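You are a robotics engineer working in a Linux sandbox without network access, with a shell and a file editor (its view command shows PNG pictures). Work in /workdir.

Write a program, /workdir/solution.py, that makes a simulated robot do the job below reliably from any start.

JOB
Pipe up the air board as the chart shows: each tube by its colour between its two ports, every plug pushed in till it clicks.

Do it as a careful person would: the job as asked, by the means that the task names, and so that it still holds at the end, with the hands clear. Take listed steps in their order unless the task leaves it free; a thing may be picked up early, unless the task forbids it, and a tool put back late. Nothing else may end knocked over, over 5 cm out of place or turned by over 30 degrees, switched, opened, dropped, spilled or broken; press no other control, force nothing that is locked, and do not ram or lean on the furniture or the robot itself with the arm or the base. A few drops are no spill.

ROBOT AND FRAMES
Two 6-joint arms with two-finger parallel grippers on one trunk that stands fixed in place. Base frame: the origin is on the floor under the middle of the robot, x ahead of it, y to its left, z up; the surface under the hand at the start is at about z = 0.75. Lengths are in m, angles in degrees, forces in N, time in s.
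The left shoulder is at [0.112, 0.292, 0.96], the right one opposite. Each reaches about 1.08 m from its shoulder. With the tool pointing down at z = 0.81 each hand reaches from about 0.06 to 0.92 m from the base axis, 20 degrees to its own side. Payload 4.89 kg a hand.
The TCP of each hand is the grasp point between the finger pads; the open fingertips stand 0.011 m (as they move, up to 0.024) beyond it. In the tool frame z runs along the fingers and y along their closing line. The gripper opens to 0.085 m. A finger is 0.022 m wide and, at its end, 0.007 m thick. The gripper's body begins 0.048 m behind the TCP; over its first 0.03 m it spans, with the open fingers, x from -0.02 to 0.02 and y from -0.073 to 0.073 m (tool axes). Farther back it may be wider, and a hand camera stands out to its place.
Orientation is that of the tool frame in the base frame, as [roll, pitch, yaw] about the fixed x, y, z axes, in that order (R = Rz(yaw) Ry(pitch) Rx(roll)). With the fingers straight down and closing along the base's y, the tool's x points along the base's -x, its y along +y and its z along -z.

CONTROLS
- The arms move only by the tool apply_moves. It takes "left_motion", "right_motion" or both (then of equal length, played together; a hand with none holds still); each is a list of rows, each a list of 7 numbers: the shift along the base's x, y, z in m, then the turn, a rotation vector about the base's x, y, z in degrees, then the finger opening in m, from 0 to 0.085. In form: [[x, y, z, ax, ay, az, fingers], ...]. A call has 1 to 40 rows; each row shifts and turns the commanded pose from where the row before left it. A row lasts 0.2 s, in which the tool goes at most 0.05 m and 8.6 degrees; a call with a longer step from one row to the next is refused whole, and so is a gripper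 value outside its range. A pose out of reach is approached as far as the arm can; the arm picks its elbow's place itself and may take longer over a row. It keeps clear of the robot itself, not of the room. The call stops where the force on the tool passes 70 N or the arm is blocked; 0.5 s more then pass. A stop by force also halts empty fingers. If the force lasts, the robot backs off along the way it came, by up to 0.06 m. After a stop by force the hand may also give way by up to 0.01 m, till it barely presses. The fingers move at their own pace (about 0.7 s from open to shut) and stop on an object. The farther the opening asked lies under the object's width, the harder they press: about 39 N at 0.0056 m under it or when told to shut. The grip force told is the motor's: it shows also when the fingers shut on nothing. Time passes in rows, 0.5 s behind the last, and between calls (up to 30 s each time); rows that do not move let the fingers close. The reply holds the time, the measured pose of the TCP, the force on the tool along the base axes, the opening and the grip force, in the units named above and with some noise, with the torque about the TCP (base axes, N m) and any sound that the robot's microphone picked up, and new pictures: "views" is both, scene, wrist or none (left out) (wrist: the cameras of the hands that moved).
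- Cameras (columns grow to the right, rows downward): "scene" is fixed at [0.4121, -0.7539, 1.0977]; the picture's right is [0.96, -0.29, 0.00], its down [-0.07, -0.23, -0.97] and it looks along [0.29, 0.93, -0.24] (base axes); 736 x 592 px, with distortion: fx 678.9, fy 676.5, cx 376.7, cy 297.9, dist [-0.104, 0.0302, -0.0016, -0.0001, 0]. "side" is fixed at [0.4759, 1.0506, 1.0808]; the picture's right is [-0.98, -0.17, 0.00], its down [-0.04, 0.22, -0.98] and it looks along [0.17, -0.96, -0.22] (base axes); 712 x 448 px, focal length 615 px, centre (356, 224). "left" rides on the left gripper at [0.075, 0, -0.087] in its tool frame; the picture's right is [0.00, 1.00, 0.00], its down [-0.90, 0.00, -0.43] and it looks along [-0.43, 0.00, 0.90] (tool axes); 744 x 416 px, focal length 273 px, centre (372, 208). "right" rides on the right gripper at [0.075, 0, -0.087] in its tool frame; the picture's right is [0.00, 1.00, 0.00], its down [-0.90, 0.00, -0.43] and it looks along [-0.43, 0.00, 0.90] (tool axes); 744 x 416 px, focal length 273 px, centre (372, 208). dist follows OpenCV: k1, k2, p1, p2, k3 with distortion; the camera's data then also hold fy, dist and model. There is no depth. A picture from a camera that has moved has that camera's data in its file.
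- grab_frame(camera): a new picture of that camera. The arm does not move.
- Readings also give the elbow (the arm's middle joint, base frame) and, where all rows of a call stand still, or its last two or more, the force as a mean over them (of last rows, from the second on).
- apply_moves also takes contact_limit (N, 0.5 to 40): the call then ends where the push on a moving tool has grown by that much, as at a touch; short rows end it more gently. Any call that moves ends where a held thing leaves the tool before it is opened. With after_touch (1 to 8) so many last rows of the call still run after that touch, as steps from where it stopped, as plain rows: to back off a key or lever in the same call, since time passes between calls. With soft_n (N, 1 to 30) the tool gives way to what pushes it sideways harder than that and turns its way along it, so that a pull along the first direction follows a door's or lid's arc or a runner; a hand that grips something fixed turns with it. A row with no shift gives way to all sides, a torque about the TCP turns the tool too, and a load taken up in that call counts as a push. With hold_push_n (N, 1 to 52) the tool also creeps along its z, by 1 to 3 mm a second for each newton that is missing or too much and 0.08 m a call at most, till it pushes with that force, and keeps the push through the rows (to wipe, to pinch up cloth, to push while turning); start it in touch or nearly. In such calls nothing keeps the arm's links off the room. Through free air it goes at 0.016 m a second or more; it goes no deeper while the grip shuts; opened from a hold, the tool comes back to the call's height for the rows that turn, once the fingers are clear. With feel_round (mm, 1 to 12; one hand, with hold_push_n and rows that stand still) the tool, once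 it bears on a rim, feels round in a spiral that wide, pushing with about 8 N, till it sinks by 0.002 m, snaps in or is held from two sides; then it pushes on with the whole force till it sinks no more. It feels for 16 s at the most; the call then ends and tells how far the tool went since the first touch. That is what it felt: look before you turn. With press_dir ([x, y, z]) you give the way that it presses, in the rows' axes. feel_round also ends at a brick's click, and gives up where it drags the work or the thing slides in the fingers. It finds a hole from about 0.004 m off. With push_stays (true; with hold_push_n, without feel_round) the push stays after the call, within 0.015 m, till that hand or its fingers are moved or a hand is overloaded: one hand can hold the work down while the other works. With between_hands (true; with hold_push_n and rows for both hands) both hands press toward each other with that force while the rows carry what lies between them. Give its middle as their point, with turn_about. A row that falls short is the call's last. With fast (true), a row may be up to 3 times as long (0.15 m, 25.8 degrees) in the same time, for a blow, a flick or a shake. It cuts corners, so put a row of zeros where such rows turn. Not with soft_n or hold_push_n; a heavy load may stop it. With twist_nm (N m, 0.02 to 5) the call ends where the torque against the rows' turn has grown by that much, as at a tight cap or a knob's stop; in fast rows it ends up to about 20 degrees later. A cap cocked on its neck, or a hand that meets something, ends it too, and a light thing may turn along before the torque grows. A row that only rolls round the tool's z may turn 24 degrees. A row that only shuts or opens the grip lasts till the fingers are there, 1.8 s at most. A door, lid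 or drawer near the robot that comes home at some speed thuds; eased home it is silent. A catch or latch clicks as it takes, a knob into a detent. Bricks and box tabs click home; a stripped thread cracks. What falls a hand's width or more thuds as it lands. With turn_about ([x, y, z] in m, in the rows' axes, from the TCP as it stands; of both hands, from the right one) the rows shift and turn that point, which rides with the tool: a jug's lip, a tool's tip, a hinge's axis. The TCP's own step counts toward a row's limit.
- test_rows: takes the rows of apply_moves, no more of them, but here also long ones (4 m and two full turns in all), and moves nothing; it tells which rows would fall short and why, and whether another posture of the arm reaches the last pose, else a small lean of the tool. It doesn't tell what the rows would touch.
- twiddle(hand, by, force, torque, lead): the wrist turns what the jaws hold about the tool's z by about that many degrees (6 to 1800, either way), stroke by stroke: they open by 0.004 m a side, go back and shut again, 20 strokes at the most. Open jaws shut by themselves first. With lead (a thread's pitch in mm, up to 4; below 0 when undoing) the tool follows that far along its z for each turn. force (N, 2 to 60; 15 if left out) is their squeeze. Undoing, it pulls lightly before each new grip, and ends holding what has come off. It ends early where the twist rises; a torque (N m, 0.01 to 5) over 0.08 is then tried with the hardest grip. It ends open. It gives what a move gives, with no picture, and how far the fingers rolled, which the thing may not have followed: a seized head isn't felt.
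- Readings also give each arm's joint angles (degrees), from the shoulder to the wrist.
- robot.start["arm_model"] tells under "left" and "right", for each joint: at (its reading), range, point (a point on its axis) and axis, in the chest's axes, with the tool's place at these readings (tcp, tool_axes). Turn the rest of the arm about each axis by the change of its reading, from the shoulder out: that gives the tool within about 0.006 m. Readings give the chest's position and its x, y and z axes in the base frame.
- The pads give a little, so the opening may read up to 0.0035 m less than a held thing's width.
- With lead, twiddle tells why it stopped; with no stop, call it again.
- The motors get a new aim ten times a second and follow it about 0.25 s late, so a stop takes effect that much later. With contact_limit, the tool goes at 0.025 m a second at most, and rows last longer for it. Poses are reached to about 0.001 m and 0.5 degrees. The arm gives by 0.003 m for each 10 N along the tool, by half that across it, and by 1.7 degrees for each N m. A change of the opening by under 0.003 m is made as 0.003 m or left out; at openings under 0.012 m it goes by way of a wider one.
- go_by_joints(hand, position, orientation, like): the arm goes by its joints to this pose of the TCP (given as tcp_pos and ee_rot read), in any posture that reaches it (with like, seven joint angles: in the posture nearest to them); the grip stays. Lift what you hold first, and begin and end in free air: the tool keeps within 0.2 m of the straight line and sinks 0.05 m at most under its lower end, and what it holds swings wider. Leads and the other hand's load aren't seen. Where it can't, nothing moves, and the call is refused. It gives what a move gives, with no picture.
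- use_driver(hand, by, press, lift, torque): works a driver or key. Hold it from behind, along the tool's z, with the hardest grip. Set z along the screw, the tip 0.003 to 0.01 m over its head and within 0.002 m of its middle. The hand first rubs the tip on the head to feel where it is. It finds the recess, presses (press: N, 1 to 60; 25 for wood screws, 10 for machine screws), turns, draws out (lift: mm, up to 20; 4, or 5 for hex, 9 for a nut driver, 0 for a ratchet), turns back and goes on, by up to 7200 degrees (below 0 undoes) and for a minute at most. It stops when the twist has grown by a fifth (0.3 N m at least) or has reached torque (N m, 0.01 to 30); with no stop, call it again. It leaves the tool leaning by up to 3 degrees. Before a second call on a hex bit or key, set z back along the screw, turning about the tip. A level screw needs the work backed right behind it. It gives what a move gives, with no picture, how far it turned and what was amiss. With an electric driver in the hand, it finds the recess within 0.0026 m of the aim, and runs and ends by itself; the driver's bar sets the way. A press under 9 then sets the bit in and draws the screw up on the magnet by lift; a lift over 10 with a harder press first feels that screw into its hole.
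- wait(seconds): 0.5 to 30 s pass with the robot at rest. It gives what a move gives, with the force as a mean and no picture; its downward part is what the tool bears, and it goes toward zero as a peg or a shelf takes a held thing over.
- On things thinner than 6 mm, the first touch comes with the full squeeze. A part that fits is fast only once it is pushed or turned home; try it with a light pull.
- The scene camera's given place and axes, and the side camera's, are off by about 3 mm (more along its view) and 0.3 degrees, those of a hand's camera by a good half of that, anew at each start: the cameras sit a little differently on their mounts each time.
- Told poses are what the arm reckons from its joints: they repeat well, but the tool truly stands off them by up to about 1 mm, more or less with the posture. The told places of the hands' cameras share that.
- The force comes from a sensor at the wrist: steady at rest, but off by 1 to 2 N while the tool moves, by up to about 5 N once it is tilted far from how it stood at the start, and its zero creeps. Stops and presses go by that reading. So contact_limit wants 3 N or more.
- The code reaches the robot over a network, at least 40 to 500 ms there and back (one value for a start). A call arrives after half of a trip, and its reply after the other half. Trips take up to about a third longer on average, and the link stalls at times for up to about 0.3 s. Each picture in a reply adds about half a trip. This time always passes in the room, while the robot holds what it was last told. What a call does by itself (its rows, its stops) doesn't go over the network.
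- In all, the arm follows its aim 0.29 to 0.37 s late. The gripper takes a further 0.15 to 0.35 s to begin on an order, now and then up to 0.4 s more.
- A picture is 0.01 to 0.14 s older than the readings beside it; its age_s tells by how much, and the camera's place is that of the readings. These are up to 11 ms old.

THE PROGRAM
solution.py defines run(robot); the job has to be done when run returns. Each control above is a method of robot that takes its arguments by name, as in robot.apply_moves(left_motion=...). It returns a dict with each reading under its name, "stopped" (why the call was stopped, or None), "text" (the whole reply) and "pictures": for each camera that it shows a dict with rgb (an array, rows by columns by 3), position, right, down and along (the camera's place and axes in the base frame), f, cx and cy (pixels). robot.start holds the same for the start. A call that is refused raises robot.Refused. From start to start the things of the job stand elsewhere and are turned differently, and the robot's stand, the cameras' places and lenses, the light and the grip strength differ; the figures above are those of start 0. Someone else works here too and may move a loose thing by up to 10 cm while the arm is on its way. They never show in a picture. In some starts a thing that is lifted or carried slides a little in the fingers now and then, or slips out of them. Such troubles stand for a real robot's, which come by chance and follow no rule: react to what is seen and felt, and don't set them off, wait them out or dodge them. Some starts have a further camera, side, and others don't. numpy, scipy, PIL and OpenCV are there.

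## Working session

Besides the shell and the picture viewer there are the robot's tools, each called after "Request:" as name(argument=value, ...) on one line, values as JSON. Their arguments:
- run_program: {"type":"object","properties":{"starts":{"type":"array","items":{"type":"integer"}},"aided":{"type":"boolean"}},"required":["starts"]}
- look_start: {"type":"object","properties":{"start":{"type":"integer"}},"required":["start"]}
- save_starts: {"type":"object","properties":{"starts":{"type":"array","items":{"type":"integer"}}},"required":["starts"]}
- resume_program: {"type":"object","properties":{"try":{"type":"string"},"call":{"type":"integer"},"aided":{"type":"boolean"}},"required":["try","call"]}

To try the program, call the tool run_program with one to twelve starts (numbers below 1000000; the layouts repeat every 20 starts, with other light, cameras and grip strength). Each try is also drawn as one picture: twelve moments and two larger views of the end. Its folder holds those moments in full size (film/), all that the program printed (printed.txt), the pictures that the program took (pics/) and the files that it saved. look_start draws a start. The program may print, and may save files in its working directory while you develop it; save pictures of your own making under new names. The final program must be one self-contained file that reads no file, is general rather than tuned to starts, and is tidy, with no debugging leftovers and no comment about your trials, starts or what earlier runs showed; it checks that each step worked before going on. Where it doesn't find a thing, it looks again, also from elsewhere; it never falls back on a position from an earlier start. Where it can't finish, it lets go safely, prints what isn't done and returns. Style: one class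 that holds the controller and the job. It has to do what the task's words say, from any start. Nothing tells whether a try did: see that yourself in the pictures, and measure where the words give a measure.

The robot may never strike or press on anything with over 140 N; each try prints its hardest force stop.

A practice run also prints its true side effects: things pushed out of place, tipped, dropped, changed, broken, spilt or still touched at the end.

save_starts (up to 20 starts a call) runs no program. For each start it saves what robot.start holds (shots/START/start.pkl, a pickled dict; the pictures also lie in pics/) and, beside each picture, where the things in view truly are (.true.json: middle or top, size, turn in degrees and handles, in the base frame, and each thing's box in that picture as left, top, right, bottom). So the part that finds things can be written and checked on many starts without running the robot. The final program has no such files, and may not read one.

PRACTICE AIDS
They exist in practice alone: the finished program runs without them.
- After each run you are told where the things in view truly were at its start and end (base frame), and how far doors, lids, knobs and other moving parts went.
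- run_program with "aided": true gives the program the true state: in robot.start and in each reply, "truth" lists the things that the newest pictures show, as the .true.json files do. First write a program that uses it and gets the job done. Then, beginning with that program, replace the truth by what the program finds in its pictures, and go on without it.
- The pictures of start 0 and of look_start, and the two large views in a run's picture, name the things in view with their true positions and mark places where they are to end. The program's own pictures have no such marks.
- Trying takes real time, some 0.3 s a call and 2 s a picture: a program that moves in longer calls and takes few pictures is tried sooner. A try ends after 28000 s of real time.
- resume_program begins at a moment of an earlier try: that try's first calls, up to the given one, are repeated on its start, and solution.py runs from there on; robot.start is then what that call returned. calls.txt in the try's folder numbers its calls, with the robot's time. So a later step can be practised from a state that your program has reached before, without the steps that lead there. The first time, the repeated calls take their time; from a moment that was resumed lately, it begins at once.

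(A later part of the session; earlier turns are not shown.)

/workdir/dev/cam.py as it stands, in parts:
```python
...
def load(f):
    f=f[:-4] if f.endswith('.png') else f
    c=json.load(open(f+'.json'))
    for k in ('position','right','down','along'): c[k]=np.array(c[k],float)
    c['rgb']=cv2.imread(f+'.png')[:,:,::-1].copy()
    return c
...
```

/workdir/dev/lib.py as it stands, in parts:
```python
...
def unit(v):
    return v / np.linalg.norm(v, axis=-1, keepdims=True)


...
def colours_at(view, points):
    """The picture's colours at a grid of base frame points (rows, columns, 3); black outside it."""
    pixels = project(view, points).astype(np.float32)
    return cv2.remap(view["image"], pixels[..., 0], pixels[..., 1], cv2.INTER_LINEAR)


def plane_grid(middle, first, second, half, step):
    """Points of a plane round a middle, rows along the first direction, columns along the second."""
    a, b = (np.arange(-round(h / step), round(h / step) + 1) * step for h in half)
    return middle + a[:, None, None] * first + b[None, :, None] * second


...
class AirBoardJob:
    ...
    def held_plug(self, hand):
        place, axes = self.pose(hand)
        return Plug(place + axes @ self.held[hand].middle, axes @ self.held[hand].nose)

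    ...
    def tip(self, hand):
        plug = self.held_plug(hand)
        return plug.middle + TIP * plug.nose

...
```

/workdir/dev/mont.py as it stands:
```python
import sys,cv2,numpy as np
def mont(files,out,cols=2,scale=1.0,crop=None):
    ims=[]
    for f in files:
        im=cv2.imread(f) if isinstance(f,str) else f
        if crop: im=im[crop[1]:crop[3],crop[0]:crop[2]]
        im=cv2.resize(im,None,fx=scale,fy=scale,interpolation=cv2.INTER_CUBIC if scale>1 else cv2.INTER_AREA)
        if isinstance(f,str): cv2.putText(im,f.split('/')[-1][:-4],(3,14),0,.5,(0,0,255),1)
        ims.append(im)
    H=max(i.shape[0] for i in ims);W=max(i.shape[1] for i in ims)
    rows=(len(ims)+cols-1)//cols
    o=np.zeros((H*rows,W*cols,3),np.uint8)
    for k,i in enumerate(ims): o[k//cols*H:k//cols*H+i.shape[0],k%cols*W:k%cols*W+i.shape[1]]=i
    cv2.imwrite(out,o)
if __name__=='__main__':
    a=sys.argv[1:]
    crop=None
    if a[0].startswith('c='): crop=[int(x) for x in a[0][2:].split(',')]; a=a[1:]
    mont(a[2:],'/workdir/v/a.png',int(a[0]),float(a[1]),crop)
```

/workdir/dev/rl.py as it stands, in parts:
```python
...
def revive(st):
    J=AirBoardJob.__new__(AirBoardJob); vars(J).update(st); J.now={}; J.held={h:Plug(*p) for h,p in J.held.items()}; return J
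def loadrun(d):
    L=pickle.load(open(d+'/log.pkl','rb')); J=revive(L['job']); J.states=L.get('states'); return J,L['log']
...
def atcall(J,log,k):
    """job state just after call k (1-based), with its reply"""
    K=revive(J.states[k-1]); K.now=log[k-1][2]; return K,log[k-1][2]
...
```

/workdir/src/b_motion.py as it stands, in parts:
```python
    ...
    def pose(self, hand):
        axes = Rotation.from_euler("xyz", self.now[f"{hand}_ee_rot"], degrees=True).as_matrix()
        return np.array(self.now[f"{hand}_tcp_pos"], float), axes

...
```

```bash
cd /workdir && cat src/f_connect.py src/g_job.py; cat dev/build.sh dev/dbg.py dev/e7.py dev/rl.py dev/sn.py
```

```text
    # ----------------------------------------------------- plugging a tube in

    @staticmethod
    def azimuth(name):
        """Where the wrist leans at a port: outward at the board's back and sides, else toward the robot."""
        x, y, _ = PORTS[name]
        return 180 - 90 * np.sign(y) if x > 0 or abs(y) > 0.1 else 180

    def plan(self, ends):
        """For each end, the farther first: its hand, its port, and where that hand waits with which azimuth."""
        first, second = sorted(ends, key=lambda name: -PORTS[name][0])
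        (x, y, z), (x2, y2, z2) = PORTS[first], PORTS[second]
        beside = "left" if y > 0 else "right"
        if self.azimuth(first) == 180:
            hand, wait = OTHER[beside], ((x - 0.05, y + SIDE[beside] * 0.16, z + 0.05), 180 - SIDE[beside] * 80)
        else:
            hand, wait = beside, ((min(x2, x - 0.1), y2, z2 + 0.035), self.azimuth(second))
        return (hand, first, (x, y, z + 0.035), self.azimuth(first)), (OTHER[hand], second, *wait)

    def before_board(self, hand):
        return self.holding(hand, self.at(HANDOVER_X + 0.02, SIDE[hand] * 0.075, CARRY_HEIGHT), 180 - SIDE[hand] * 80)

    def tip(self, hand):
        plug = self.held_plug(hand)
        return plug.middle + TIP * plug.nose

    def find_hole(self, hand, name):
        """Tries the held plug on a port and round it, till its tip sinks into the hole."""
        port, azimuth = self.ports[name], self.azimuth(name)
        hole = port + np.median(self.offsets[hand], 0)
        view = self.move({hand: [self.holding(hand, hole + 0.012 * UP, azimuth)]}, step=0.02, look=True)[hand]
        self.check_grip(hand, view)
        hole = hole - (self.tip(hand) - hole) * (1, 1, 0)
        for ahead, across in PROBES:
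            aim = hole + turn(UP, azimuth + self.yaw) @ (ahead, across, 0)
            self.move({hand: [self.holding(hand, aim + 0.005 * UP, azimuth)]}, step=0.01)
            self.move({hand: [self.holding(hand, aim - 0.009 * UP, azimuth)]}, step=0.0015, contact_limit=8)
            self.note("probe", name, hand, (self.tip(hand) - port) * 1000)  # dev
            if self.tip(hand)[2] < port[2] - 0.003:
                return
            self.move({hand: [self.holding(hand, aim + 0.005 * UP, azimuth)]}, step=0.01)
        self.ready.discard(hand)
        raise Trouble(f"the hole of port {name} was not found")

    def seat(self, hand, name):
        """Pushes the held plug straight into a port till it clicks."""
        self.find_hole(hand, name)
        port = self.ports[name]
        offset = (self.tip(hand) - port) * (1, 1, 0)
        for force in (24, 32, 40):
            aim = port + offset - (SEATED_DEPTH + 0.0004 * force) * UP
            reply = self.move({hand: [self.holding(hand, aim, self.azimuth(name))]}, step=0.0015, contact_limit=force)
            self.note("push", force, (self.tip(hand) - port) * 1000, np.round(reply[f"{hand}_wrist_force"]), reply.get("heard"))  # dev
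            if "snap" in str(reply.get("heard")):
                break
        else:
            self.ready.discard(hand)
            raise Trouble(f"the plug did not click into port {name}")
        self.offsets[hand].append(offset)
        if not reply["stopped"]:
            place, axes = self.pose(hand)
            self.move({hand: [(place - 0.0015 * UP, axes)]}, step=0.003)

    def way_off(self, hand, pose):
        """The way from a seated plug, along the fingers and then up between the tubes, to the hand's own side."""
        place, axes = pose
        back = place - 0.075 * axes[:, 2]
        x, y, _ = self.on_board(back - 0.02 * axes[:, 2])
        return [(back, axes), (self.at(x, y, CLEAR_HEIGHT), axes), self.lookout(hand, *LOOKOUTS[0][:2], CLEAR_HEIGHT)]

    def leave(self, hand):
        """Lets go of a seated plug and draws the fingers off its tube."""
        self.let_go(hand, 0.021)
        back, *rest = self.way_off(hand, self.aim[hand])
        self.move({hand: [back]}, step=0.02)
        self.move({hand: rest})

    def connect(self, ends):
        """Carries the tube over those that are in, and plugs in one end after the other."""
        plan = self.plan(ends)
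        self.move({hand: [self.before_board(hand), self.holding(hand, self.at(x, y, CARRY_HEIGHT), azimuth),
                          self.holding(hand, self.at(x, y, z), azimuth)] for hand, _, (x, y, z), azimuth in plan}, step=0.035)
        (hand, first, _, _), (other, second, waiting, facing) = plan
        self.seat(hand, first)
        self.anchor = (hand, self.aim[hand], self.held[hand], self.aim[other])
        self.leave(hand)
        over = self.ports[second] + 0.045 * UP
        way = [self.holding(other, over, self.azimuth(second))]
        if facing != self.azimuth(second):
            way.insert(0, self.holding(other, self.at(PORTS[second][0] - 0.01, waiting[1] * 0.65, waiting[2]), (facing + 180) / 2))
        self.move({other: way}, step=0.03)
        self.seat(other, second)
        self.anchor = None
        self.leave(other)

    # ---------------------------------------------------------------- the job

    def rise(self, hands, height):
        """Lifts hands straight up, all by as much, till the lowest is at a height."""
        lift = max(height - min(self.on_board(self.pose(hand)[0])[2] for hand in hands), 0.001)
        self.move({hand: [(self.pose(hand)[0] + lift * UP, self.pose(hand)[1])] for hand in hands}, step=0.025)

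    def recover(self):
        """After a trouble: takes a half-fitted tube out again and brings what is held back in front of the board."""
        self.now.update(self.robot.wait(seconds=1.5))
        for hand in HANDS:
            if self.jaws[hand] == 0 and (hand not in self.held or self.now[f"{hand}_gripper_width"] < 0.003):
                self.let_go(hand, 0.021)
        anchored = self.anchor and self.anchor[0]
        for hand in HANDS:
            if hand not in self.held:
                place, axes = self.pose(hand)
                if self.on_board(place)[2] < CLEAR_HEIGHT - 0.01:
                    self.move({hand: self.way_off(hand, (place, axes))[:2]}, step=0.03)
                self.move({hand: [self.lookout(hand, *LOOKOUTS[0][:2], CLEAR_HEIGHT)]})
        if anchored:
            hand, pose, plug, waiting = self.anchor
            if self.held:
                self.rise([OTHER[hand]], self.on_board(waiting[0])[2])
                self.move({OTHER[hand]: [waiting]}, step=0.03)
            self.move({hand: self.way_off(hand, pose)[1::-1]}, step=0.03)
            self.move({hand: [pose]}, step=0.005, contact_limit=10)
            self.anchor = None
            self.close_on(hand, Plug(pose[0] + pose[1] @ plug.middle, pose[1] @ plug.nose))
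        if len(self.held) == 2:
            if any(self.on_board(self.pose(hand)[0])[0] > -0.22 for hand in HANDS):
                self.rise(HANDS, CARRY_HEIGHT + 0.04)
                self.move({hand: [self.before_board(hand)] for hand in HANDS}, step=0.035)
        elif self.held:
            self.withdraw()

    def pipe(self, colour, ends):
        """Fits one tube; returns whether it is in."""
        for attempt in range(TRIES):
            try:
                if attempt:
                    self.recover()
                self.gather(colour)
                self.connect(ends)
                return True
            except Trouble as trouble:
                print(f"{colour} tube {'-'.join(ends)}: {trouble}")
                self.note("TROUBLE", trouble)  # dev
        return False

    def work(self):
        self.survey()
        for colour, *ends in sorted(CHART, key=lambda link: min((-PORTS[name][0], abs(PORTS[name][1])) for name in link[1:])):
            self.note("==", colour, ends)  # dev
            if not self.pipe(colour, ends):
                break
#!/bin/bash
# usage: build.sh tail.py  -> solution.py ; also lib.py (no tail)
cd /workdir; cat src/[a-y]_*.py > dev/lib.py; cat dev/lib.py "$@" > solution.py; python3 -c "import ast;ast.parse(open('solution.py').read())"; wc -l solution.py

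import pickle, copy, time as _time
def plain(v):
    if isinstance(v, tuple): return tuple(plain(x) for x in v)
    if isinstance(v, dict): return {k: plain(x) for k, x in v.items()}
    if isinstance(v, list): return [plain(x) for x in v]
    return v
def state(job): return copy.deepcopy({k: plain(v) for k, v in vars(job).items() if not callable(v) and k not in ('robot', 'now', 'sounds')})
class Spy:
    """dev only: logs calls and keeps truth"""
    def __init__(s, robot): s._r=robot; s.start=robot.start; s.Refused=robot.Refused; s.log=[]; s.states=[]; s.job=None; s.truth=robot.start.get('truth'); s.t=robot.start.get('time',0); s.notes=open('notes.txt','w')
    def __getattr__(s, n):
        f=getattr(s._r,n)
        def g(**kw):
            s.states.append(state(s.job) if s.job else None)
            r=f(**kw)
            if 'truth' in r: s.truth=r['truth']
            s.t=r.get('time',s.t)
            q={k:v for k,v in r.items() if k!='text'}
            if q.get('pictures'): q['pictures']={c:dict(p,rgb=cv2.imencode('.png',np.asarray(p['rgb']))[1]) for c,p in q['pictures'].items()}
            s.log.append((n,kw,q))
            if r.get('heard') and 'snap' not in str(r['heard']): s.note('HEARD',r['heard'])
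            if r.get('stopped') and 'contact_limit' not in kw: s.note('STOPPED',r['stopped'])
            return r
        return g
    def note(s,*a): print(len(s.log),round(s.t),*a,file=s.notes,flush=True)
    def save(s, job=None):
        pickle.dump(dict(log=s.log, states=s.states, job=state(job) if job else None), open('log.pkl','wb'))
def plugs_truth(spy, colour):
    return [t for t in spy.truth or [] if t['name']==colour+' tube plug']
np.set_printoptions(precision=2, suppress=True, linewidth=200)
def run(robot):
    spy=Spy(robot); J=AirBoardJob(spy); spy.job=J; J.note=spy.note
    try: J.work()
    except Trouble as e: print(e); spy.note('END',e)
    finally:
        J.view('scene'); spy.save(J)
import sys,pickle,json,time; sys.path.insert(0,'/workdir/dev')
from lib import *
from mont import mont
np.set_printoptions(precision=4, suppress=True, linewidth=200)
def revive(st):
    J=AirBoardJob.__new__(AirBoardJob); vars(J).update(st); J.now={}; J.held={h:Plug(*p) for h,p in J.held.items()}; return J
def loadrun(d):
    L=pickle.load(open(d+'/log.pkl','rb')); J=revive(L['job']); J.states=L.get('states'); return J,L['log']
def getview(J,r,cam):
    p=r['pictures'][cam]
    if p['rgb'].ndim<3: p=dict(p,rgb=cv2.imdecode(p['rgb'],1))
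    return dict(J.view(cam,p),opening=r.get(cam+'_gripper_width',.04))
def views(J,log,cam):
    return [(k+1,getview(J,r,cam),r) for k,(n,kw,r) in enumerate(log) if cam in (r.get('pictures') or {})]
def atcall(J,log,k):
    """job state just after call k (1-based), with its reply"""
    K=revive(J.states[k-1]); K.now=log[k-1][2]; return K,log[k-1][2]
ALL=('stem','front','back','tube','tip','shoulder','collar')
def draw(J,v,p,parts=ALL,z=5,hw=(32,55)):
    c=project(v,p.middle+p.nose*.004); x0,y0=int(c[0])-hw[0],int(c[1])-hw[1]
    M=np.array([[z,0,-x0*z],[0,z,-y0*z]],float)
    im=cv2.warpAffine(v['rgb'][:,:,::-1].copy(),M,(2*hw[0]*z,2*hw[1]*z),flags=cv2.INTER_CUBIC)
    for q in project(v,J.outline(v,p.middle[None],p.nose[None],np.zeros((1,1)),parts)[0]).reshape(-1,2):
        cv2.circle(im,(int(round((q[0]-x0)*z)),int(round((q[1]-y0)*z))),1,(255,0,255),-1)
    return im
"""short summary of notes.txt"""
import sys,re,numpy as np
for d in sys.argv[1:]:
    L=[l.split() for l in open(d+'/notes.txt')]; T=open(d+'/notes.txt').read().split('\n')
    pr=sum(w[2]=='probe' for w in L); pu=sum(w[2]=='push' for w in L); sn=sum(w[-1]=='snap' for w in L)
    g=np.array([[float(x) for x in w[4:8]] for w in L if w[2]=='grip'])
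    print(d.split('/')[-1],'t',L[-1][1],'tubes',sum(w[2]=='==' for w in L),'probes',pr,'pushes',pu,'snaps',sn,'grip kept min',g[:,0].min() if len(g) else None)
    run=0
    for w,t in zip(L,T):
        if w[2]=='probe': run+=1
        elif w[2]=='push':
            if run>2: print('    ',w[0],w[1],'probes',run)
            run=0
        if w[2] in('TROUBLE','HEARD','STOPPED','END','NOTE'): print('    ',t[:150])
```

```bash
cd /workdir && python3 dev/sn.py runs/010_start*; grep -h pick runs/010_start*/notes.txt | head -70
```

```text
010_start10 t 818 tubes 8 probes 16 pushes 16 snaps 16 grip kept min 0.71
010_start11 t 935 tubes 8 probes 30 pushes 16 snaps 16 grip kept min 0.7
     44 105 probes 4
     295 685 probes 8
     350 810 probes 4
010_start2 t 854 tubes 8 probes 17 pushes 18 snaps 16 grip kept min 0.85
010_start3 t 745 tubes 8 probes 19 pushes 16 snaps 16 grip kept min 0.76
     42 85 probes 3
010_start4 t 840 tubes 8 probes 27 pushes 20 snaps 16 grip kept min 0.72
     50 106 probes 3
     100 205 probes 5
     400 823 probes 6
010_start6 t 756 tubes 8 probes 22 pushes 18 snaps 16 grip kept min 0.64
     51 102 probes 3
     100 194 probes 5
010_start7 t 1027 tubes 8 probes 44 pushes 16 snaps 16 grip kept min 0.78
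     54 121 probes 7
     265 588 TROUBLE the hole of port 2 was not found
     283 631 probes 12
     432 972 probes 5
     462 1027 probes 8
010_start8 t 779 tubes 8 probes 17 pushes 16 snaps 16 grip kept min 0.68
9 25 pick left [-139.8   243.52    4.75] 19.6 True
54 127 pick right [-139.65 -323.      5.89] 17.7 True
99 229 pick left [-140.17  283.65    5.8 ] 18.7 True
144 331 pick left [-140.24  323.51    5.76] 18.8 True
189 431 pick right [-139.42 -202.87    5.93] 20.1 True
235 536 pick right [-139.33 -242.81    5.38] 18.5 True
280 637 pick left [-139.99  203.33    5.09] 21.2 True
326 740 pick right [-139.43 -282.75    6.33] 18.2 True
9 27 pick right [-139.57 -322.96    5.33] 18.5 True
63 149 pick left [-139.7   242.82    5.49] 18.4 True
111 261 pick left [-139.39  283.19    5.14] 18.9 True
157 370 pick left [-139.49  323.04    5.79] 18.3 True
202 476 pick right [-139.71 -203.07    5.57] 20.4 True
248 586 pick right [-139.37 -243.1     5.37] 18.6 True
314 729 pick left [-139.83  202.99    5.83] 19.7 True
369 853 pick right [-139.59 -282.94    5.91] 18.3 True
9 26 pick left [-139.56  243.2     6.11] 17.1 True
54 129 pick right [-139.51 -242.82    5.21] 18.4 True
99 232 pick right [-139.33 -202.72    6.14] 19.2 True
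150 351 pick left [-139.52  283.13    6.4 ] 16.8 True
196 455 pick left [-139.29  323.11    5.81] 17.7 True
240 558 pick right [-139.81 -322.88    5.72] 17.9 True
287 666 pick left [-139.88  203.04    6.51] 18.4 True
334 774 pick right [-139.29 -282.69    5.65] 18.0 True
9 22 pick left [-139.89  243.03    5.92] 18.0 True
61 122 pick right [-139.76 -242.68    5.  ] 18.6 True
107 213 pick right [-139.95 -202.8     5.07] 20.8 True
154 306 pick left [-139.99  283.18    5.77] 18.2 True
200 396 pick left [-139.24  323.16    5.17] 18.7 True
248 492 pick right [-139.87 -322.93    4.81] 18.9 True
293 583 pick left [-139.78  202.92    5.1 ] 20.3 True
340 675 pick right [-139.73 -282.98    4.76] 19.2 True
9 24 pick right [-140.32 -242.96    6.01] 16.8 True
61 131 pick right [-139.53 -323.11    4.57] 18.1 True
119 244 pick right [-139.63 -203.06    5.53] 18.8 True
165 338 pick left [-140.43  322.67    6.8 ] 16.0 True
210 432 pick left [-140.51  282.49    6.41] 16.3 True
258 534 pick left [-140.21  242.59    5.95] 17.2 True
311 648 pick left [-140.11  202.53    6.08] 18.6 True
357 743 pick right [-140.15 -283.07    6.  ] 17.1 True
9 22 pick right [-139.55 -242.98    5.69] 17.2 True
62 126 pick left [-140.55  243.45    5.98] 16.9 True
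119 231 pick left [-140.64  283.41    6.33] 16.4 True
164 319 pick left [-140.58  323.5     6.34] 16.6 True
211 410 pick right [-139.66 -203.03    6.6 ] 17.7 True
258 503 pick right [-139.96 -323.13    6.7 ] 16.3 True
306 598 pick left [-140.52  203.37    6.04] 18.3 True
351 688 pick right [-139.79 -283.03    6.57] 16.3 True
9 26 pick left [-140.27  242.74    5.04] 18.9 True
73 164 pick right [-139.46 -243.3     4.66] 19.2 True
118 268 pick left [-140.43  282.75    5.97] 17.8 True
163 373 pick left [-140.83  322.82    6.12] 17.6 True
208 477 pick right [-139.47 -203.38    5.68] 20.3 True
302 675 pick right [-139.61 -323.46    5.13] 18.7 True
347 780 pick left [-140.58  202.83    5.65] 20.2 True
394 890 pick right [-139.57 -283.46    5.35] 18.7 True
9 24 pick right [-140.41 -242.46    5.96] 15.6 True
55 120 pick left [-138.99  243.64    5.61] 17.1 True
103 219 pick left [-138.85  283.61    5.62] 17.1 True
148 316 pick left [-138.98  323.79    5.51] 17.0 True
194 412 pick right [-140.29 -202.46    5.89] 17.6 True
240 510 pick right [-140.34 -322.24    5.29] 16.2 True
285 605 pick left [-139.63  203.53    6.17] 18.5 True
332 703 pick right [-140.42 -282.34    6.31] 15.6 True
```

```bash
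cd /workdir && cat runs/010_start7/notes.txt; ls runs/010_start7 runs/010_start7/film; nproc
```

```text
3 10 == black ['4', 'D']
9 26 pick left [-140.27  242.74    5.04] 18.9 True
21 54 grip right 0.97 1.03 -1.1 5
31 76 grip left 0.95 1.05 -0.3 0
33 83 grip left 0.85 1.04 -0.3 0
35 87 probe D left [-0.89 -0.5  -2.55]
38 92 probe D left [-0.09  1.7  -1.35]
41 97 probe D left [-0.79 -1.73 -2.26]
44 102 probe D left [-2.09  1.5  -1.15]
47 108 probe D left [ 1.41 -0.3  -1.35]
50 112 probe D left [ 1.61  1.6  -1.25]
53 118 probe D left [-1.39 -0.7  -6.05]
54 121 push 24 [ -1.23  -0.75 -15.22] [-6.  4. 19.] snap
60 133 grip right 1.39 1.42 0.5 -2
62 138 probe 4 right [ 0.06 -0.6  -6.92]
63 141 push 24 [  0.03  -0.79 -13.85] [-3.  0. 14.] snap
67 149 == black ['6', 'E']
73 164 pick right [-139.46 -243.3     4.66] 19.2 True
84 189 grip left 0.95 1.03 -0.4 0
94 210 grip right 0.99 0.98 -1.3 6
96 218 grip right 1.05 1.15 0.6 -1
98 222 probe E right [-0.84 -0.01 -7.25]
99 225 push 24 [ -0.36  -0.19 -13.51] [-7. -2. 22.] snap
105 237 grip left 1.37 1.42 -0.7 -2
107 242 probe 6 left [-0.28 -0.6  -6.16]
108 245 push 24 [ -0.08  -0.64 -15.48] [-2.  7. 18.] snap
112 254 == blue ['1', 'C']
118 268 pick left [-140.43  282.75    5.97] 17.8 True
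129 294 grip right 0.95 1.04 0.3 -1
139 315 grip left 0.95 0.97 -0.4 0
141 322 grip left 0.83 0.93 0.1 0
143 327 probe C left [-1.16 -0.87 -7.69]
144 330 push 24 [ -1.01  -0.85 -15.03] [-3.  4. 19.] snap
150 342 grip right 1.19 1.21 0.8 -1
152 346 probe 1 right [ 0.16 -0.75 -8.2 ]
153 349 push 24 [  0.3   -0.83 -14.38] [-5. -5. 21.] snap
157 358 == blue ['3', 'F']
163 373 pick left [-140.83  322.82    6.12] 17.6 True
174 398 grip right 0.92 0.97 0.3 -1
184 419 grip left 0.93 1.01 -0.4 -1
186 427 grip right 0.81 1.06 -10.9 -2
188 431 probe F right [-0.57  0.13 -7.68]
189 434 push 24 [ -0.45   0.31 -13.53] [-2. -1. 20.] snap
195 447 grip left 1.47 1.51 -1.1 -2
197 452 probe 3 left [-0.73 -0.84 -5.83]
198 455 push 24 [ -0.7   -0.83 -15.4 ] [-3.  4. 18.] snap
202 463 == blue ['A', '2']
208 477 pick right [-139.47 -203.38    5.68] 20.3 True
220 504 grip left 0.92 0.97 0.0 1
230 526 grip right 0.92 1.0 -1.8 5
232 533 grip right 1.24 1.27 0.4 -2
234 537 probe 2 right [ 0.43 -0.71 -2.27]
237 542 probe 2 right [-1.97  0.49 -0.17]
240 547 probe 2 right [ 1.93  0.19 -0.07]
243 552 probe 2 right [-1.67 -1.91 -0.17]
246 557 probe 2 right [ 0.53  1.49 -0.17]
249 562 probe 2 right [-0.87  1.79 -0.27]
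252 567 probe 2 right [ 0.56 -1.24 -1.59]
255 572 probe 2 right [-3.67 -0.21 -0.27]
258 577 probe 2 right [ 4.08  0.39 -0.25]
261 582 probe 2 right [-6.12 -0.31 -0.35]
264 587 probe 2 right [ 6.18  0.29 -0.45]
265 588 TROUBLE the hole of port 2 was not found
278 616 grip right 1.0 1.08 -1.8 5
280 624 grip right 1.2 1.22 0.3 -1
282 628 probe 2 right [ 0.44 -0.56 -7.89]
283 631 push 24 [  0.63  -0.68 -14.73] [-3. -2. 18.] snap
289 644 grip left 1.23 1.3 -0.3 3
291 649 probe A left [ 0.69 -0.85 -8.19]
292 652 push 24 [  0.57  -1.04 -15.94] [ 1.  1. 21.] snap
296 660 == black ['B', '5']
302 675 pick right [-139.61 -323.46    5.13] 18.7 True
313 700 grip left 0.9 1.0 -0.3 0
323 722 grip right 1.03 1.05 -2.4 11
325 729 grip left 1.23 1.26 -0.6 -1
327 734 probe 5 left [-0.31 -0.57 -8.79]
328 737 push 24 [ -0.26  -0.72 -15.12] [ 3.  2. 21.] snap
334 750 grip right 1.2 1.2 0.9 -1
336 754 probe B right [ 0.23 -0.96 -7.21]
337 758 push 24 [  0.2   -0.87 -13.64] [-5. -4. 21.] snap
341 766 == red ['S', 'P']
347 780 pick left [-140.58  202.83    5.65] 20.2 True
360 809 grip right 0.97 1.12 0.1 0
370 830 grip left 0.92 0.93 -0.3 0
372 838 grip left 1.29 1.29 0.2 0
374 842 probe S left [-1.09 -0.73 -8.34]
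375 845 push 24 [ -1.06  -0.6  -15.13] [-1.  1. 20.] snap
381 857 grip right 1.14 1.29 0.9 0
383 862 probe P right [ 0.53 -0.93 -7.68]
384 865 push 24 [  0.74  -1.01 -14.13] [-3.  0. 19.] snap
388 874 == yellow ['T', 'X']
394 890 pick right [-139.57 -283.46    5.35] 18.7 True
405 916 grip left 0.84 0.98 -0.2 -2
415 938 grip right 0.98 1.0 -1.5 4
417 945 grip right 0.78 1.01 -13.3 7
419 949 probe T right [-0.58 -0.21 -2.18]
422 954 probe T right [ 0.26 -3.46  0.09]
425 959 probe T right [ 0.36  0.84 -0.71]
428 964 probe T right [ 1.76 -2.46  0.09]
431 969 probe T right [-0.32  0.19 -7.08]
432 972 push 24 [ -0.62   0.01 -13.94] [-5. -3. 24.] snap
438 985 grip left 1.33 1.32 -0.2 1
440 989 probe X left [ 1.03 -0.09 -0.91]
443 994 probe X left [ 1.43  0.41 -0.71]
446 999 probe X left [ 5.05  0.35 -1.07]
449 1004 probe X left [ 2.75 -1.35 -0.77]
452 1009 probe X left [ 4.55  2.35 -0.87]
455 1014 probe X left [ 2.05  1.95 -0.87]
458 1019 probe X left [ 3.95 -1.55 -0.87]
461 1024 probe X left [-1.75 -0.69 -7.47]
462 1027 push 24 [ -1.6   -1.01 -14.81] [-2.  1. 20.] snap
runs/010_start7:
calls.txt
film
film.png
log.pkl
notes.txt
pics
printed.txt
solution.py

runs/010_start7/film:
00_0s.png
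01_36s.png
02_81s.png
03_118s.png
04_167s.png
05_263s.png
06_370s.png
07_567s.png
08_665s.png
09_778s.png
10_961s.png
11_1036s.png
2
```

```bash
cd /workdir && cat > dev/t16.py <<'E'
from rl import *
d=sys.argv[1]; a,b=int(sys.argv[2]),int(sys.argv[3]); hand=sys.argv[4]; port=sys.argv[5]
J,log=loadrun(d)
np.set_printoptions(precision=2, suppress=True, linewidth=200)
for k in range(a,b+1):
    K,r=atcall(J,log,k); n,kw,_=log[k-1]
    K2=revive(J.states[k]) if k<len(J.states) else J
    rows=kw.get(hand+'_motion',[])
    s=f"{k} {n} t={r.get('time')} rows={len(rows)} cl={kw.get('contact_limit')}"
    if hand in K.held and hand+'_tcp_pos' in r:
        s+=f" tip={(K.tip(hand)-K.ports[port])*1000} aim-pose={(K2.aim[hand][0]-K.pose(hand)[0])*1000} F={np.array(r[hand+'_wrist_force'])} w={r[hand+'_gripper_width']}"
    print(s, (r.get('stopped') or '')[:50])
E
cd dev; python3 t16.py ../runs/010_start7 436 462 left X; python3 t16.py ../runs/010_start7 231 256 right 2
```

```text
436 apply_moves t=981.7 rows=0 cl=None tip=[-58.47  -1.39  33.79] aim-pose=[3.3  1.36 1.34] F=[ 0.  -1.2 -0.3] w=0.012 
437 apply_moves t=983.0 rows=2 cl=None tip=[-3.44 -1.36 43.68] aim-pose=[3.25 1.15 1.29] F=[-1.3 -0.8  0.2] w=0.012 
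438 apply_moves t=984.8 rows=4 cl=None tip=[-3.87 -2.09 10.69] aim-pose=[3.23 1.23 1.29] F=[-0.5 -1.3  0.4] w=0.012 
439 apply_moves t=986.3 rows=1 cl=None tip=[-1.07 -0.49  3.29] aim-pose=[0. 0. 0.] F=[-0.6 -1.   0. ] w=0.012 
440 apply_moves t=988.7 rows=9 cl=8 tip=[ 1.03 -0.09 -0.91] aim-pose=[-0.74 -0.04 -0.23] F=[ 0.2 -0.6  0.6] w=0.012 stopped in row 7 (left hand): the force on the too
441 apply_moves t=989.8 rows=1 cl=None tip=[3.33 0.51 5.29] aim-pose=[-0.62  0.01 -0.31] F=[-0.2 -1.6  0. ] w=0.012 
442 apply_moves t=991.0 rows=1 cl=None tip=[1.53 0.41 5.49] aim-pose=[-0.82  0.11 -0.51] F=[ 0.2 -1.2 -0.2] w=0.012 
443 apply_moves t=993.6 rows=10 cl=8 tip=[ 1.43  0.41 -0.71] aim-pose=[-0.72  0.11  0.  ] F=[-0.6 -0.9  1.2] w=0.012 stopped in row 9 (left hand): the force on the too
444 apply_moves t=994.8 rows=1 cl=None tip=[1.33 0.71 4.09] aim-pose=[-0.62 -0.19  0.89] F=[-0.6 -1.1 -0.1] w=0.012 
445 apply_moves t=996.0 rows=1 cl=None tip=[4.98 0.13 4.61] aim-pose=[-0.12  0.51  0.39] F=[-0.1 -0.9  0.5] w=0.012 
446 apply_moves t=998.6 rows=10 cl=8 tip=[ 5.05  0.35 -1.07] aim-pose=[-0.12  0.41  0.  ] F=[-0.1 -0.9  0.9] w=0.012 stopped in row 9 (left hand): the force on the too
447 apply_moves t=999.8 rows=1 cl=None tip=[4.95 0.45 5.23] aim-pose=[-0.02  0.31 -0.21] F=[ 0.2 -0.9  0.2] w=0.012 
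448 apply_moves t=1001.0 rows=1 cl=None tip=[ 2.85 -1.55  5.13] aim-pose=[-0.93  0.51 -0.11] F=[ 0.2 -0.9  0.6] w=0.012 
449 apply_moves t=1003.6 rows=10 cl=8 tip=[ 2.75 -1.35 -0.77] aim-pose=[-0.83  0.31 -0.  ] F=[-0.2 -1.3  1.5] w=0.012 stopped in row 9 (left hand): the force on the too
450 apply_moves t=1004.8 rows=1 cl=None tip=[ 2.45 -1.35  4.33] aim-pose=[-0.53  0.31  0.69] F=[-0.1 -0.4 -0.3] w=0.012 
451 apply_moves t=1006.0 rows=1 cl=None tip=[4.95 2.55 5.03] aim-pose=[-1.02  0.01 -0.01] F=[-0.7 -1.   0.2] w=0.012 
452 apply_moves t=1008.6 rows=10 cl=8 tip=[ 4.55  2.35 -0.87] aim-pose=[-0.62  0.21  0.  ] F=[-0.7 -1.3  0.8] w=0.012 stopped in row 9 (left hand): the force on the too
453 apply_moves t=1009.8 rows=1 cl=None tip=[4.55 2.85 4.73] aim-pose=[-0.62 -0.29  0.29] F=[-0.1 -1.1  0.2] w=0.012 
454 apply_moves t=1011.0 rows=1 cl=None tip=[2.25 1.75 4.83] aim-pose=[-0.32  0.81  0.19] F=[-0.3 -1.2  0.3] w=0.012 
455 apply_moves t=1013.6 rows=10 cl=8 tip=[ 2.05  1.95 -0.87] aim-pose=[-0.12  0.61  0.  ] F=[-0.5 -1.2  1.2] w=0.012 stopped in row 9 (left hand): the force on the too
456 apply_moves t=1014.8 rows=1 cl=None tip=[1.95 2.05 4.73] aim-pose=[-0.02  0.51  0.29] F=[-0.3 -1.4  0.5] w=0.012 
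457 apply_moves t=1016.0 rows=1 cl=None tip=[ 4.25 -1.75  5.13] aim-pose=[-0.33  0.71 -0.11] F=[-0.4 -1.4 -0.3] w=0.012 
458 apply_moves t=1018.6 rows=10 cl=8 tip=[ 3.95 -1.55 -0.87] aim-pose=[-0.03  0.51  0.  ] F=[-1.  -0.8  0.6] w=0.012 stopped in row 9 (left hand): the force on the too
459 apply_moves t=1019.8 rows=1 cl=None tip=[ 3.95 -1.55  5.13] aim-pose=[-0.03  0.51 -0.11] F=[ 0.  -0.7 -0.2] w=0.012 
460 apply_moves t=1020.9 rows=1 cl=None tip=[-0.75  0.45  5.23] aim-pose=[-0.32  0.32 -0.21] F=[ 0.1 -0.9  0.3] w=0.012 
461 apply_moves t=1023.9 rows=10 cl=8 tip=[-1.75 -0.69 -7.47] aim-pose=[ 0.68  1.32 -1.51] F=[-2.4 -2.9  3.4] w=0.012 
462 apply_moves t=1027.1 rows=11 cl=24 tip=[ -1.6   -1.01 -14.81] aim-pose=[ 0.29  0.36 -9.21] F=[-2.   1.2 19.9] w=0.012 
231 apply_moves t=531.4 rows=19 cl=None tip=[ 1.36  0.5  35.21] aim-pose=[-1.41 -0.36 -0.19] F=[-0.1  1.7  1.8] w=0.0124 
232 apply_moves t=533.1 rows=4 cl=None tip=[ 1.09  0.43 11.7 ] aim-pose=[-1.23 -0.34  0.27] F=[-1.   1.2  0.5] w=0.0124 
233 apply_moves t=534.6 rows=1 cl=None tip=[-0.21  0.43  4.7 ] aim-pose=[-1.02 -0.77  0.27] F=[-0.6  1.3  0.9] w=0.0124 
234 apply_moves t=537.1 rows=10 cl=8 tip=[ 0.43 -0.71 -2.27] aim-pose=[-1.52  0.23  0.  ] F=[0.2 0.4 0.1] w=0.0124 stopped in row 8 (right hand): the force on the to
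235 apply_moves t=538.3 rows=1 cl=None tip=[-0.24 -0.41  5.31] aim-pose=[-0.92 -0.07 -0.33] F=[-0.5  1.8  1.2] w=0.0124 
236 apply_moves t=539.5 rows=1 cl=None tip=[-2.07  0.39  5.43] aim-pose=[-1.02 -0.87 -0.43] F=[-0.7  1.9  1.3] w=0.0124 
237 apply_moves t=542.2 rows=10 cl=8 tip=[-1.97  0.49 -0.17] aim-pose=[-1.12 -0.97  0.  ] F=[-0.4  1.3  0.9] w=0.012 stopped in row 10 (right hand): the force on the t
238 apply_moves t=543.4 rows=1 cl=None tip=[-2.24  0.39  4.71] aim-pose=[-0.92 -0.87  0.27] F=[0.  0.7 0.4] w=0.012 
239 apply_moves t=544.6 rows=1 cl=None tip=[ 2.03 -0.01  4.83] aim-pose=[-1.12 -0.47  0.17] F=[-0.5  1.5  1.2] w=0.012 
240 apply_moves t=547.2 rows=10 cl=8 tip=[ 1.93  0.19 -0.07] aim-pose=[-1.02 -0.67  0.  ] F=[-0.6  1.3  1.7] w=0.012 stopped in row 9 (right hand): the force on the to
241 apply_moves t=548.4 rows=1 cl=None tip=[ 1.73 -0.01  4.83] aim-pose=[-0.82 -0.47  0.17] F=[-0.2  1.5  0.5] w=0.012 
242 apply_moves t=549.6 rows=1 cl=None tip=[-0.87 -1.41  4.63] aim-pose=[-1.23 -0.87  0.37] F=[0.3 0.8 1. ] w=0.012 
243 apply_moves t=552.3 rows=10 cl=8 tip=[-1.67 -1.91 -0.17] aim-pose=[-0.43 -0.37  0.  ] F=[-0.4  1.8  1.5] w=0.012 stopped in row 9 (right hand): the force on the to
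244 apply_moves t=553.5 rows=1 cl=None tip=[-1.64 -2.11  4.81] aim-pose=[-0.53 -0.17  0.17] F=[0.  1.6 0.1] w=0.012 
245 apply_moves t=554.6 rows=1 cl=None tip=[0.83 1.79 4.83] aim-pose=[-0.92 -0.47  0.17] F=[-0.7  1.4  0.5] w=0.012 
246 apply_moves t=557.1 rows=10 cl=8 tip=[ 0.53  1.49 -0.17] aim-pose=[-0.62 -0.17  0.  ] F=[-0.6  2.1  2.1] w=0.012 stopped in row 8 (right hand): the force on the to
247 apply_moves t=558.3 rows=1 cl=None tip=[0.73 1.59 4.83] aim-pose=[-0.82 -0.27  0.17] F=[0.2 1.6 0.7] w=0.012 
248 apply_moves t=559.5 rows=1 cl=None tip=[-0.87  1.59  4.93] aim-pose=[-1.22 -0.27  0.07] F=[-0.2  1.2  0.6] w=0.012 
249 apply_moves t=562.0 rows=10 cl=8 tip=[-0.87  1.79 -0.27] aim-pose=[-1.22 -0.47 -0.  ] F=[-0.1  1.9  1.5] w=0.012 stopped in row 8 (right hand): the force on the to
250 apply_moves t=563.2 rows=1 cl=None tip=[-0.94  1.69  4.81] aim-pose=[-1.22 -0.37  0.17] F=[-0.5  1.5  1. ] w=0.012 
251 apply_moves t=564.4 rows=1 cl=None tip=[ 1.23 -2.01  4.93] aim-pose=[-1.33 -0.27  0.07] F=[-0.3  1.3  1.2] w=0.012 
252 apply_moves t=567.0 rows=10 cl=8 tip=[ 0.56 -1.24 -1.59] aim-pose=[-0.73 -0.97  0.  ] F=[-1.1  3.2  1.7] w=0.012 stopped in row 8 (right hand): the force on the to
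253 apply_moves t=568.1 rows=1 cl=None tip=[ 0.66 -2.01  4.71] aim-pose=[-0.83 -0.27  0.27] F=[-0.4  1.4  0.4] w=0.012 
254 apply_moves t=569.3 rows=1 cl=None tip=[-3.67 -0.11  4.53] aim-pose=[-1.42 -0.36  0.47] F=[0.2 1.  0.6] w=0.012 
255 apply_moves t=571.9 rows=10 cl=8 tip=[-3.67 -0.21 -0.27] aim-pose=[-1.42 -0.26 -0.  ] F=[-0.1  1.6  1.6] w=0.012 stopped in row 8 (right hand): the force on the to
256 apply_moves t=573.1 rows=1 cl=None tip=[-4.04  0.09  4.71] aim-pose=[-1.12 -0.56  0.27] F=[-0.5  1.2  0.2] w=0.012 
```

```bash
cd /workdir/dev && cat > t17.py <<'E'
from rl import *
np.set_printoptions(precision=1, suppress=True, linewidth=200)
for d in sys.argv[1:]:
    J,log=loadrun(d); errs=[]; now={}
    for k in range(1,len(log)):
        now.update(log[k-1][2])
        r=log[k-1][2]
        if not r.get('pictures') or not r.get('truth') or J.states[k-1] is None: continue
        K=revive(J.states[k-1]); K.now=now
        P=[np.array(t.get('middle',t.get('centre',[0,0,0]))) for t in r['truth'] if t['name'].endswith('plug')]
        if not P: continue
        for h in K.held:
            p=K.held_plug(h); c=p.middle+0.0065*p.nose
            q=min(P,key=lambda q:np.linalg.norm(q-c))
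            e=(q-c)
            if np.linalg.norm(e)<0.03:
                y=K.pose(h)[1][:,1]
                errs.append((k,h,h in K.ready,np.array([e@p.nose,e@y,e@np.cross(y,p.nose)])*1000))
    E=np.array([e[3] for e in errs if e[2]])
    print(d,len(E),'mean',E.mean(0),'sd',E.std(0))
    for e in errs:
        if np.linalg.norm(e[3])>2.2: print('   ',*e)
E
python3 - <<'E'
from rl import *
J,log=loadrun('../runs/010_start7')
print([t for t in log[231][2]['truth'] if 'plug' in t['name']][:2])
E
python3 t17.py ../runs/010_start*
```

```text
[{'name': 'red tube plug', 'centre': [0.579, 0.263, 0.765], 'size': [0.013, 0.013, 0.041], 'yaw': -90.0, 'tilt': 90, 'foot_top_z': [0.757, 0.773]}, {'name': 'red tube plug', 'centre': [0.87, 0.263, 0.765], 'size': [0.013, 0.013, 0.041], 'yaw': -90.0, 'tilt': 90, 'foot_top_z': [0.757, 0.773]}]
../runs/010_start10 50 mean [ 0.4  0.  -0.3] sd [0.4 0.4 0.5]
../runs/010_start11 50 mean [ 0.1  0.3 -0.2] sd [0.5 0.4 0.6]
../runs/010_start2 50 mean [ 0.3  0.1 -0.4] sd [0.4 0.3 0.4]
    292 left False [-2.1 -0.1 -1.5]
    293 left False [-2.  -0.  -1.4]
    294 left False [-2.  -0.  -1.4]
    295 left False [-2.  -0.  -1.4]
    296 left False [-2.1 -0.1 -1.4]
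    297 left False [-2.  -0.1 -1.4]
    300 left False [-2.  -0.  -1.4]
../runs/010_start3 50 mean [-0.1 -0.3  0.6] sd [0.6 0.6 0.7]
../runs/010_start4 50 mean [ 0.9 -0.   0.6] sd [0.4 0.3 0.5]
    170 left False [-1.2  0.4 -2.4]
    171 left False [-1.2  0.4 -2.4]
    172 left False [-1.1  0.4 -2.4]
    173 left False [-1.2  0.3 -2.4]
    176 left False [-1.1  0.4 -2.4]
    234 right True [ 2.3 -0.8  1. ]
../runs/010_start6 50 mean [ 0.9  0.1 -0.1] sd [0.4 0.3 0.6]
    169 left False [-1.5 -0.5 -1.9]
    170 left False [-1.4 -0.5 -1.8]
    171 left False [-1.4 -0.5 -1.8]
    172 left False [-1.4 -0.5 -1.8]
    173 left False [-1.3 -0.4 -1.8]
    174 left False [-1.4 -0.5 -1.8]
    177 left False [-1.3 -0.4 -1.8]
    312 left False [-2.1  0.2 -1.5]
    313 left False [-2.1  0.2 -1.5]
    314 left False [-2.   0.3 -1.5]
    315 left False [-2.   0.2 -1.5]
    318 left False [-1.9  0.3 -1.5]
    357 right False [-1.6  0.3 -1.9]
    358 right False [-1.5  0.2 -1.8]
    362 right False [-1.5  0.2 -1.8]
../runs/010_start7 58 mean [-0.2 -0.   0.6] sd [0.8 0.2 0.7]
../runs/010_start8 50 mean [1.  0.1 0.1] sd [0.6 0.4 0.5]
    199 right False [-0.9 -0.2 -2.4]
    200 right False [-0.9 -0.1 -2.4]
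    201 right False [-0.9 -0.1 -2.4]
    202 right False [-0.8 -0.2 -2.4]
    203 right False [-0.9 -0.1 -2.4]
    206 right False [-0.9 -0.2 -2.4]
    290 left False [-1.4  0.4 -1.9]
    291 left False [-1.4  0.4 -1.9]
    292 left False [-1.4  0.4 -1.9]
    293 left False [-1.4  0.4 -1.9]
    294 left False [-1.2  0.4 -1.8]
    295 left False [-1.3  0.4 -1.9]
    298 left False [-1.2  0.4 -1.8]
    356 left True [2.4 1.3 1.3]
    365 left True [2.2 0.9 0.9]
```

```bash
cd /workdir && cat runs/003_start1/pics/009_right.json | head -50; cat dev/mont.py; ls runs/010_start7/pics | head -20
```

```text
{"position": [0.3827, -0.2728, 1.1524], "right": [0.0035, 1.0, 0.0034], "down": [0.4176, -0.0045, 0.9086], "along": [0.9086, -0.0017, -0.4176], "f": 273.1, "cx": 372.0, "cy": 208.0, "age_s": 0.021}import sys,cv2,numpy as np
def mont(files,out,cols=2,scale=1.0,crop=None):
    ims=[]
    for f in files:
        im=cv2.imread(f) if isinstance(f,str) else f
        if crop: im=im[crop[1]:crop[3],crop[0]:crop[2]]
        im=cv2.resize(im,None,fx=scale,fy=scale,interpolation=cv2.INTER_CUBIC if scale>1 else cv2.INTER_AREA)
        if isinstance(f,str): cv2.putText(im,f.split('/')[-1][:-4],(3,14),0,.5,(0,0,255),1)
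        ims.append(im)
    H=max(i.shape[0] for i in ims);W=max(i.shape[1] for i in ims)
    rows=(len(ims)+cols-1)//cols
    o=np.zeros((H*rows,W*cols,3),np.uint8)
    for k,i in enumerate(ims): o[k//cols*H:k//cols*H+i.shape[0],k%cols*W:k%cols*W+i.shape[1]]=i
    cv2.imwrite(out,o)
if __name__=='__main__':
    a=sys.argv[1:]
    crop=None
    if a[0].startswith('c='): crop=[int(x) for x in a[0][2:].split(',')]; a=a[1:]
    mont(a[2:],'/workdir/v/a.png',int(a[0]),float(a[1]),crop)
000_left.json
000_left.png
000_right.json
000_right.png
000_scene.json
000_scene.png
000_side.json
000_side.png
001_left.json
001_left.png
001_right.json
001_right.png
002_left.json
002_left.png
002_right.json
002_right.png
004_left.json
004_left.png
004_right.json
004_right.png
```

View /workdir/runs/003_start1/pics/009_right.png

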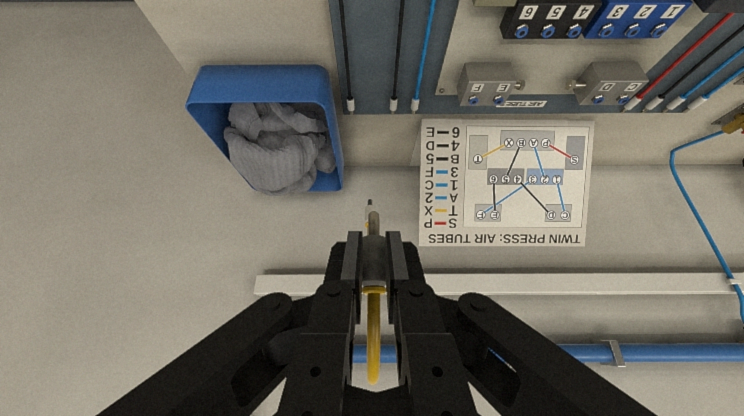

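```bash
cd /workdir/dev && cat > t18.py <<'E'
from rl import *
j=json.load(open('../runs/003_start1/pics/009_right.json'))
rgb=cv2.imread('../runs/003_start1/pics/009_right.png')[:,:,::-1]
v=dict(j,origin=np.array(j['position']),axes=np.stack([j['right'],j['down'],j['along']],1),image=rgb.astype(np.float32))
o=np.array([.625,.01,.7585]); b=o+[.2,0,-.0065]; t=o+[.315,0,.2285]
up=unit(t-b)
g=plane_grid((b+t)/2,-up,np.array([0,-1.,0]),(.15,.2),.0005)
cv2.imwrite('../v/a.png',colours_at(v,g)[:,:,::-1])
E
python3 t18.py
```

```text
[ WARN:0@0.272] global loadsave.cpp:1063 imwrite_ Unsupported depth image for selected encoder is fallbacked to CV_8U.
```

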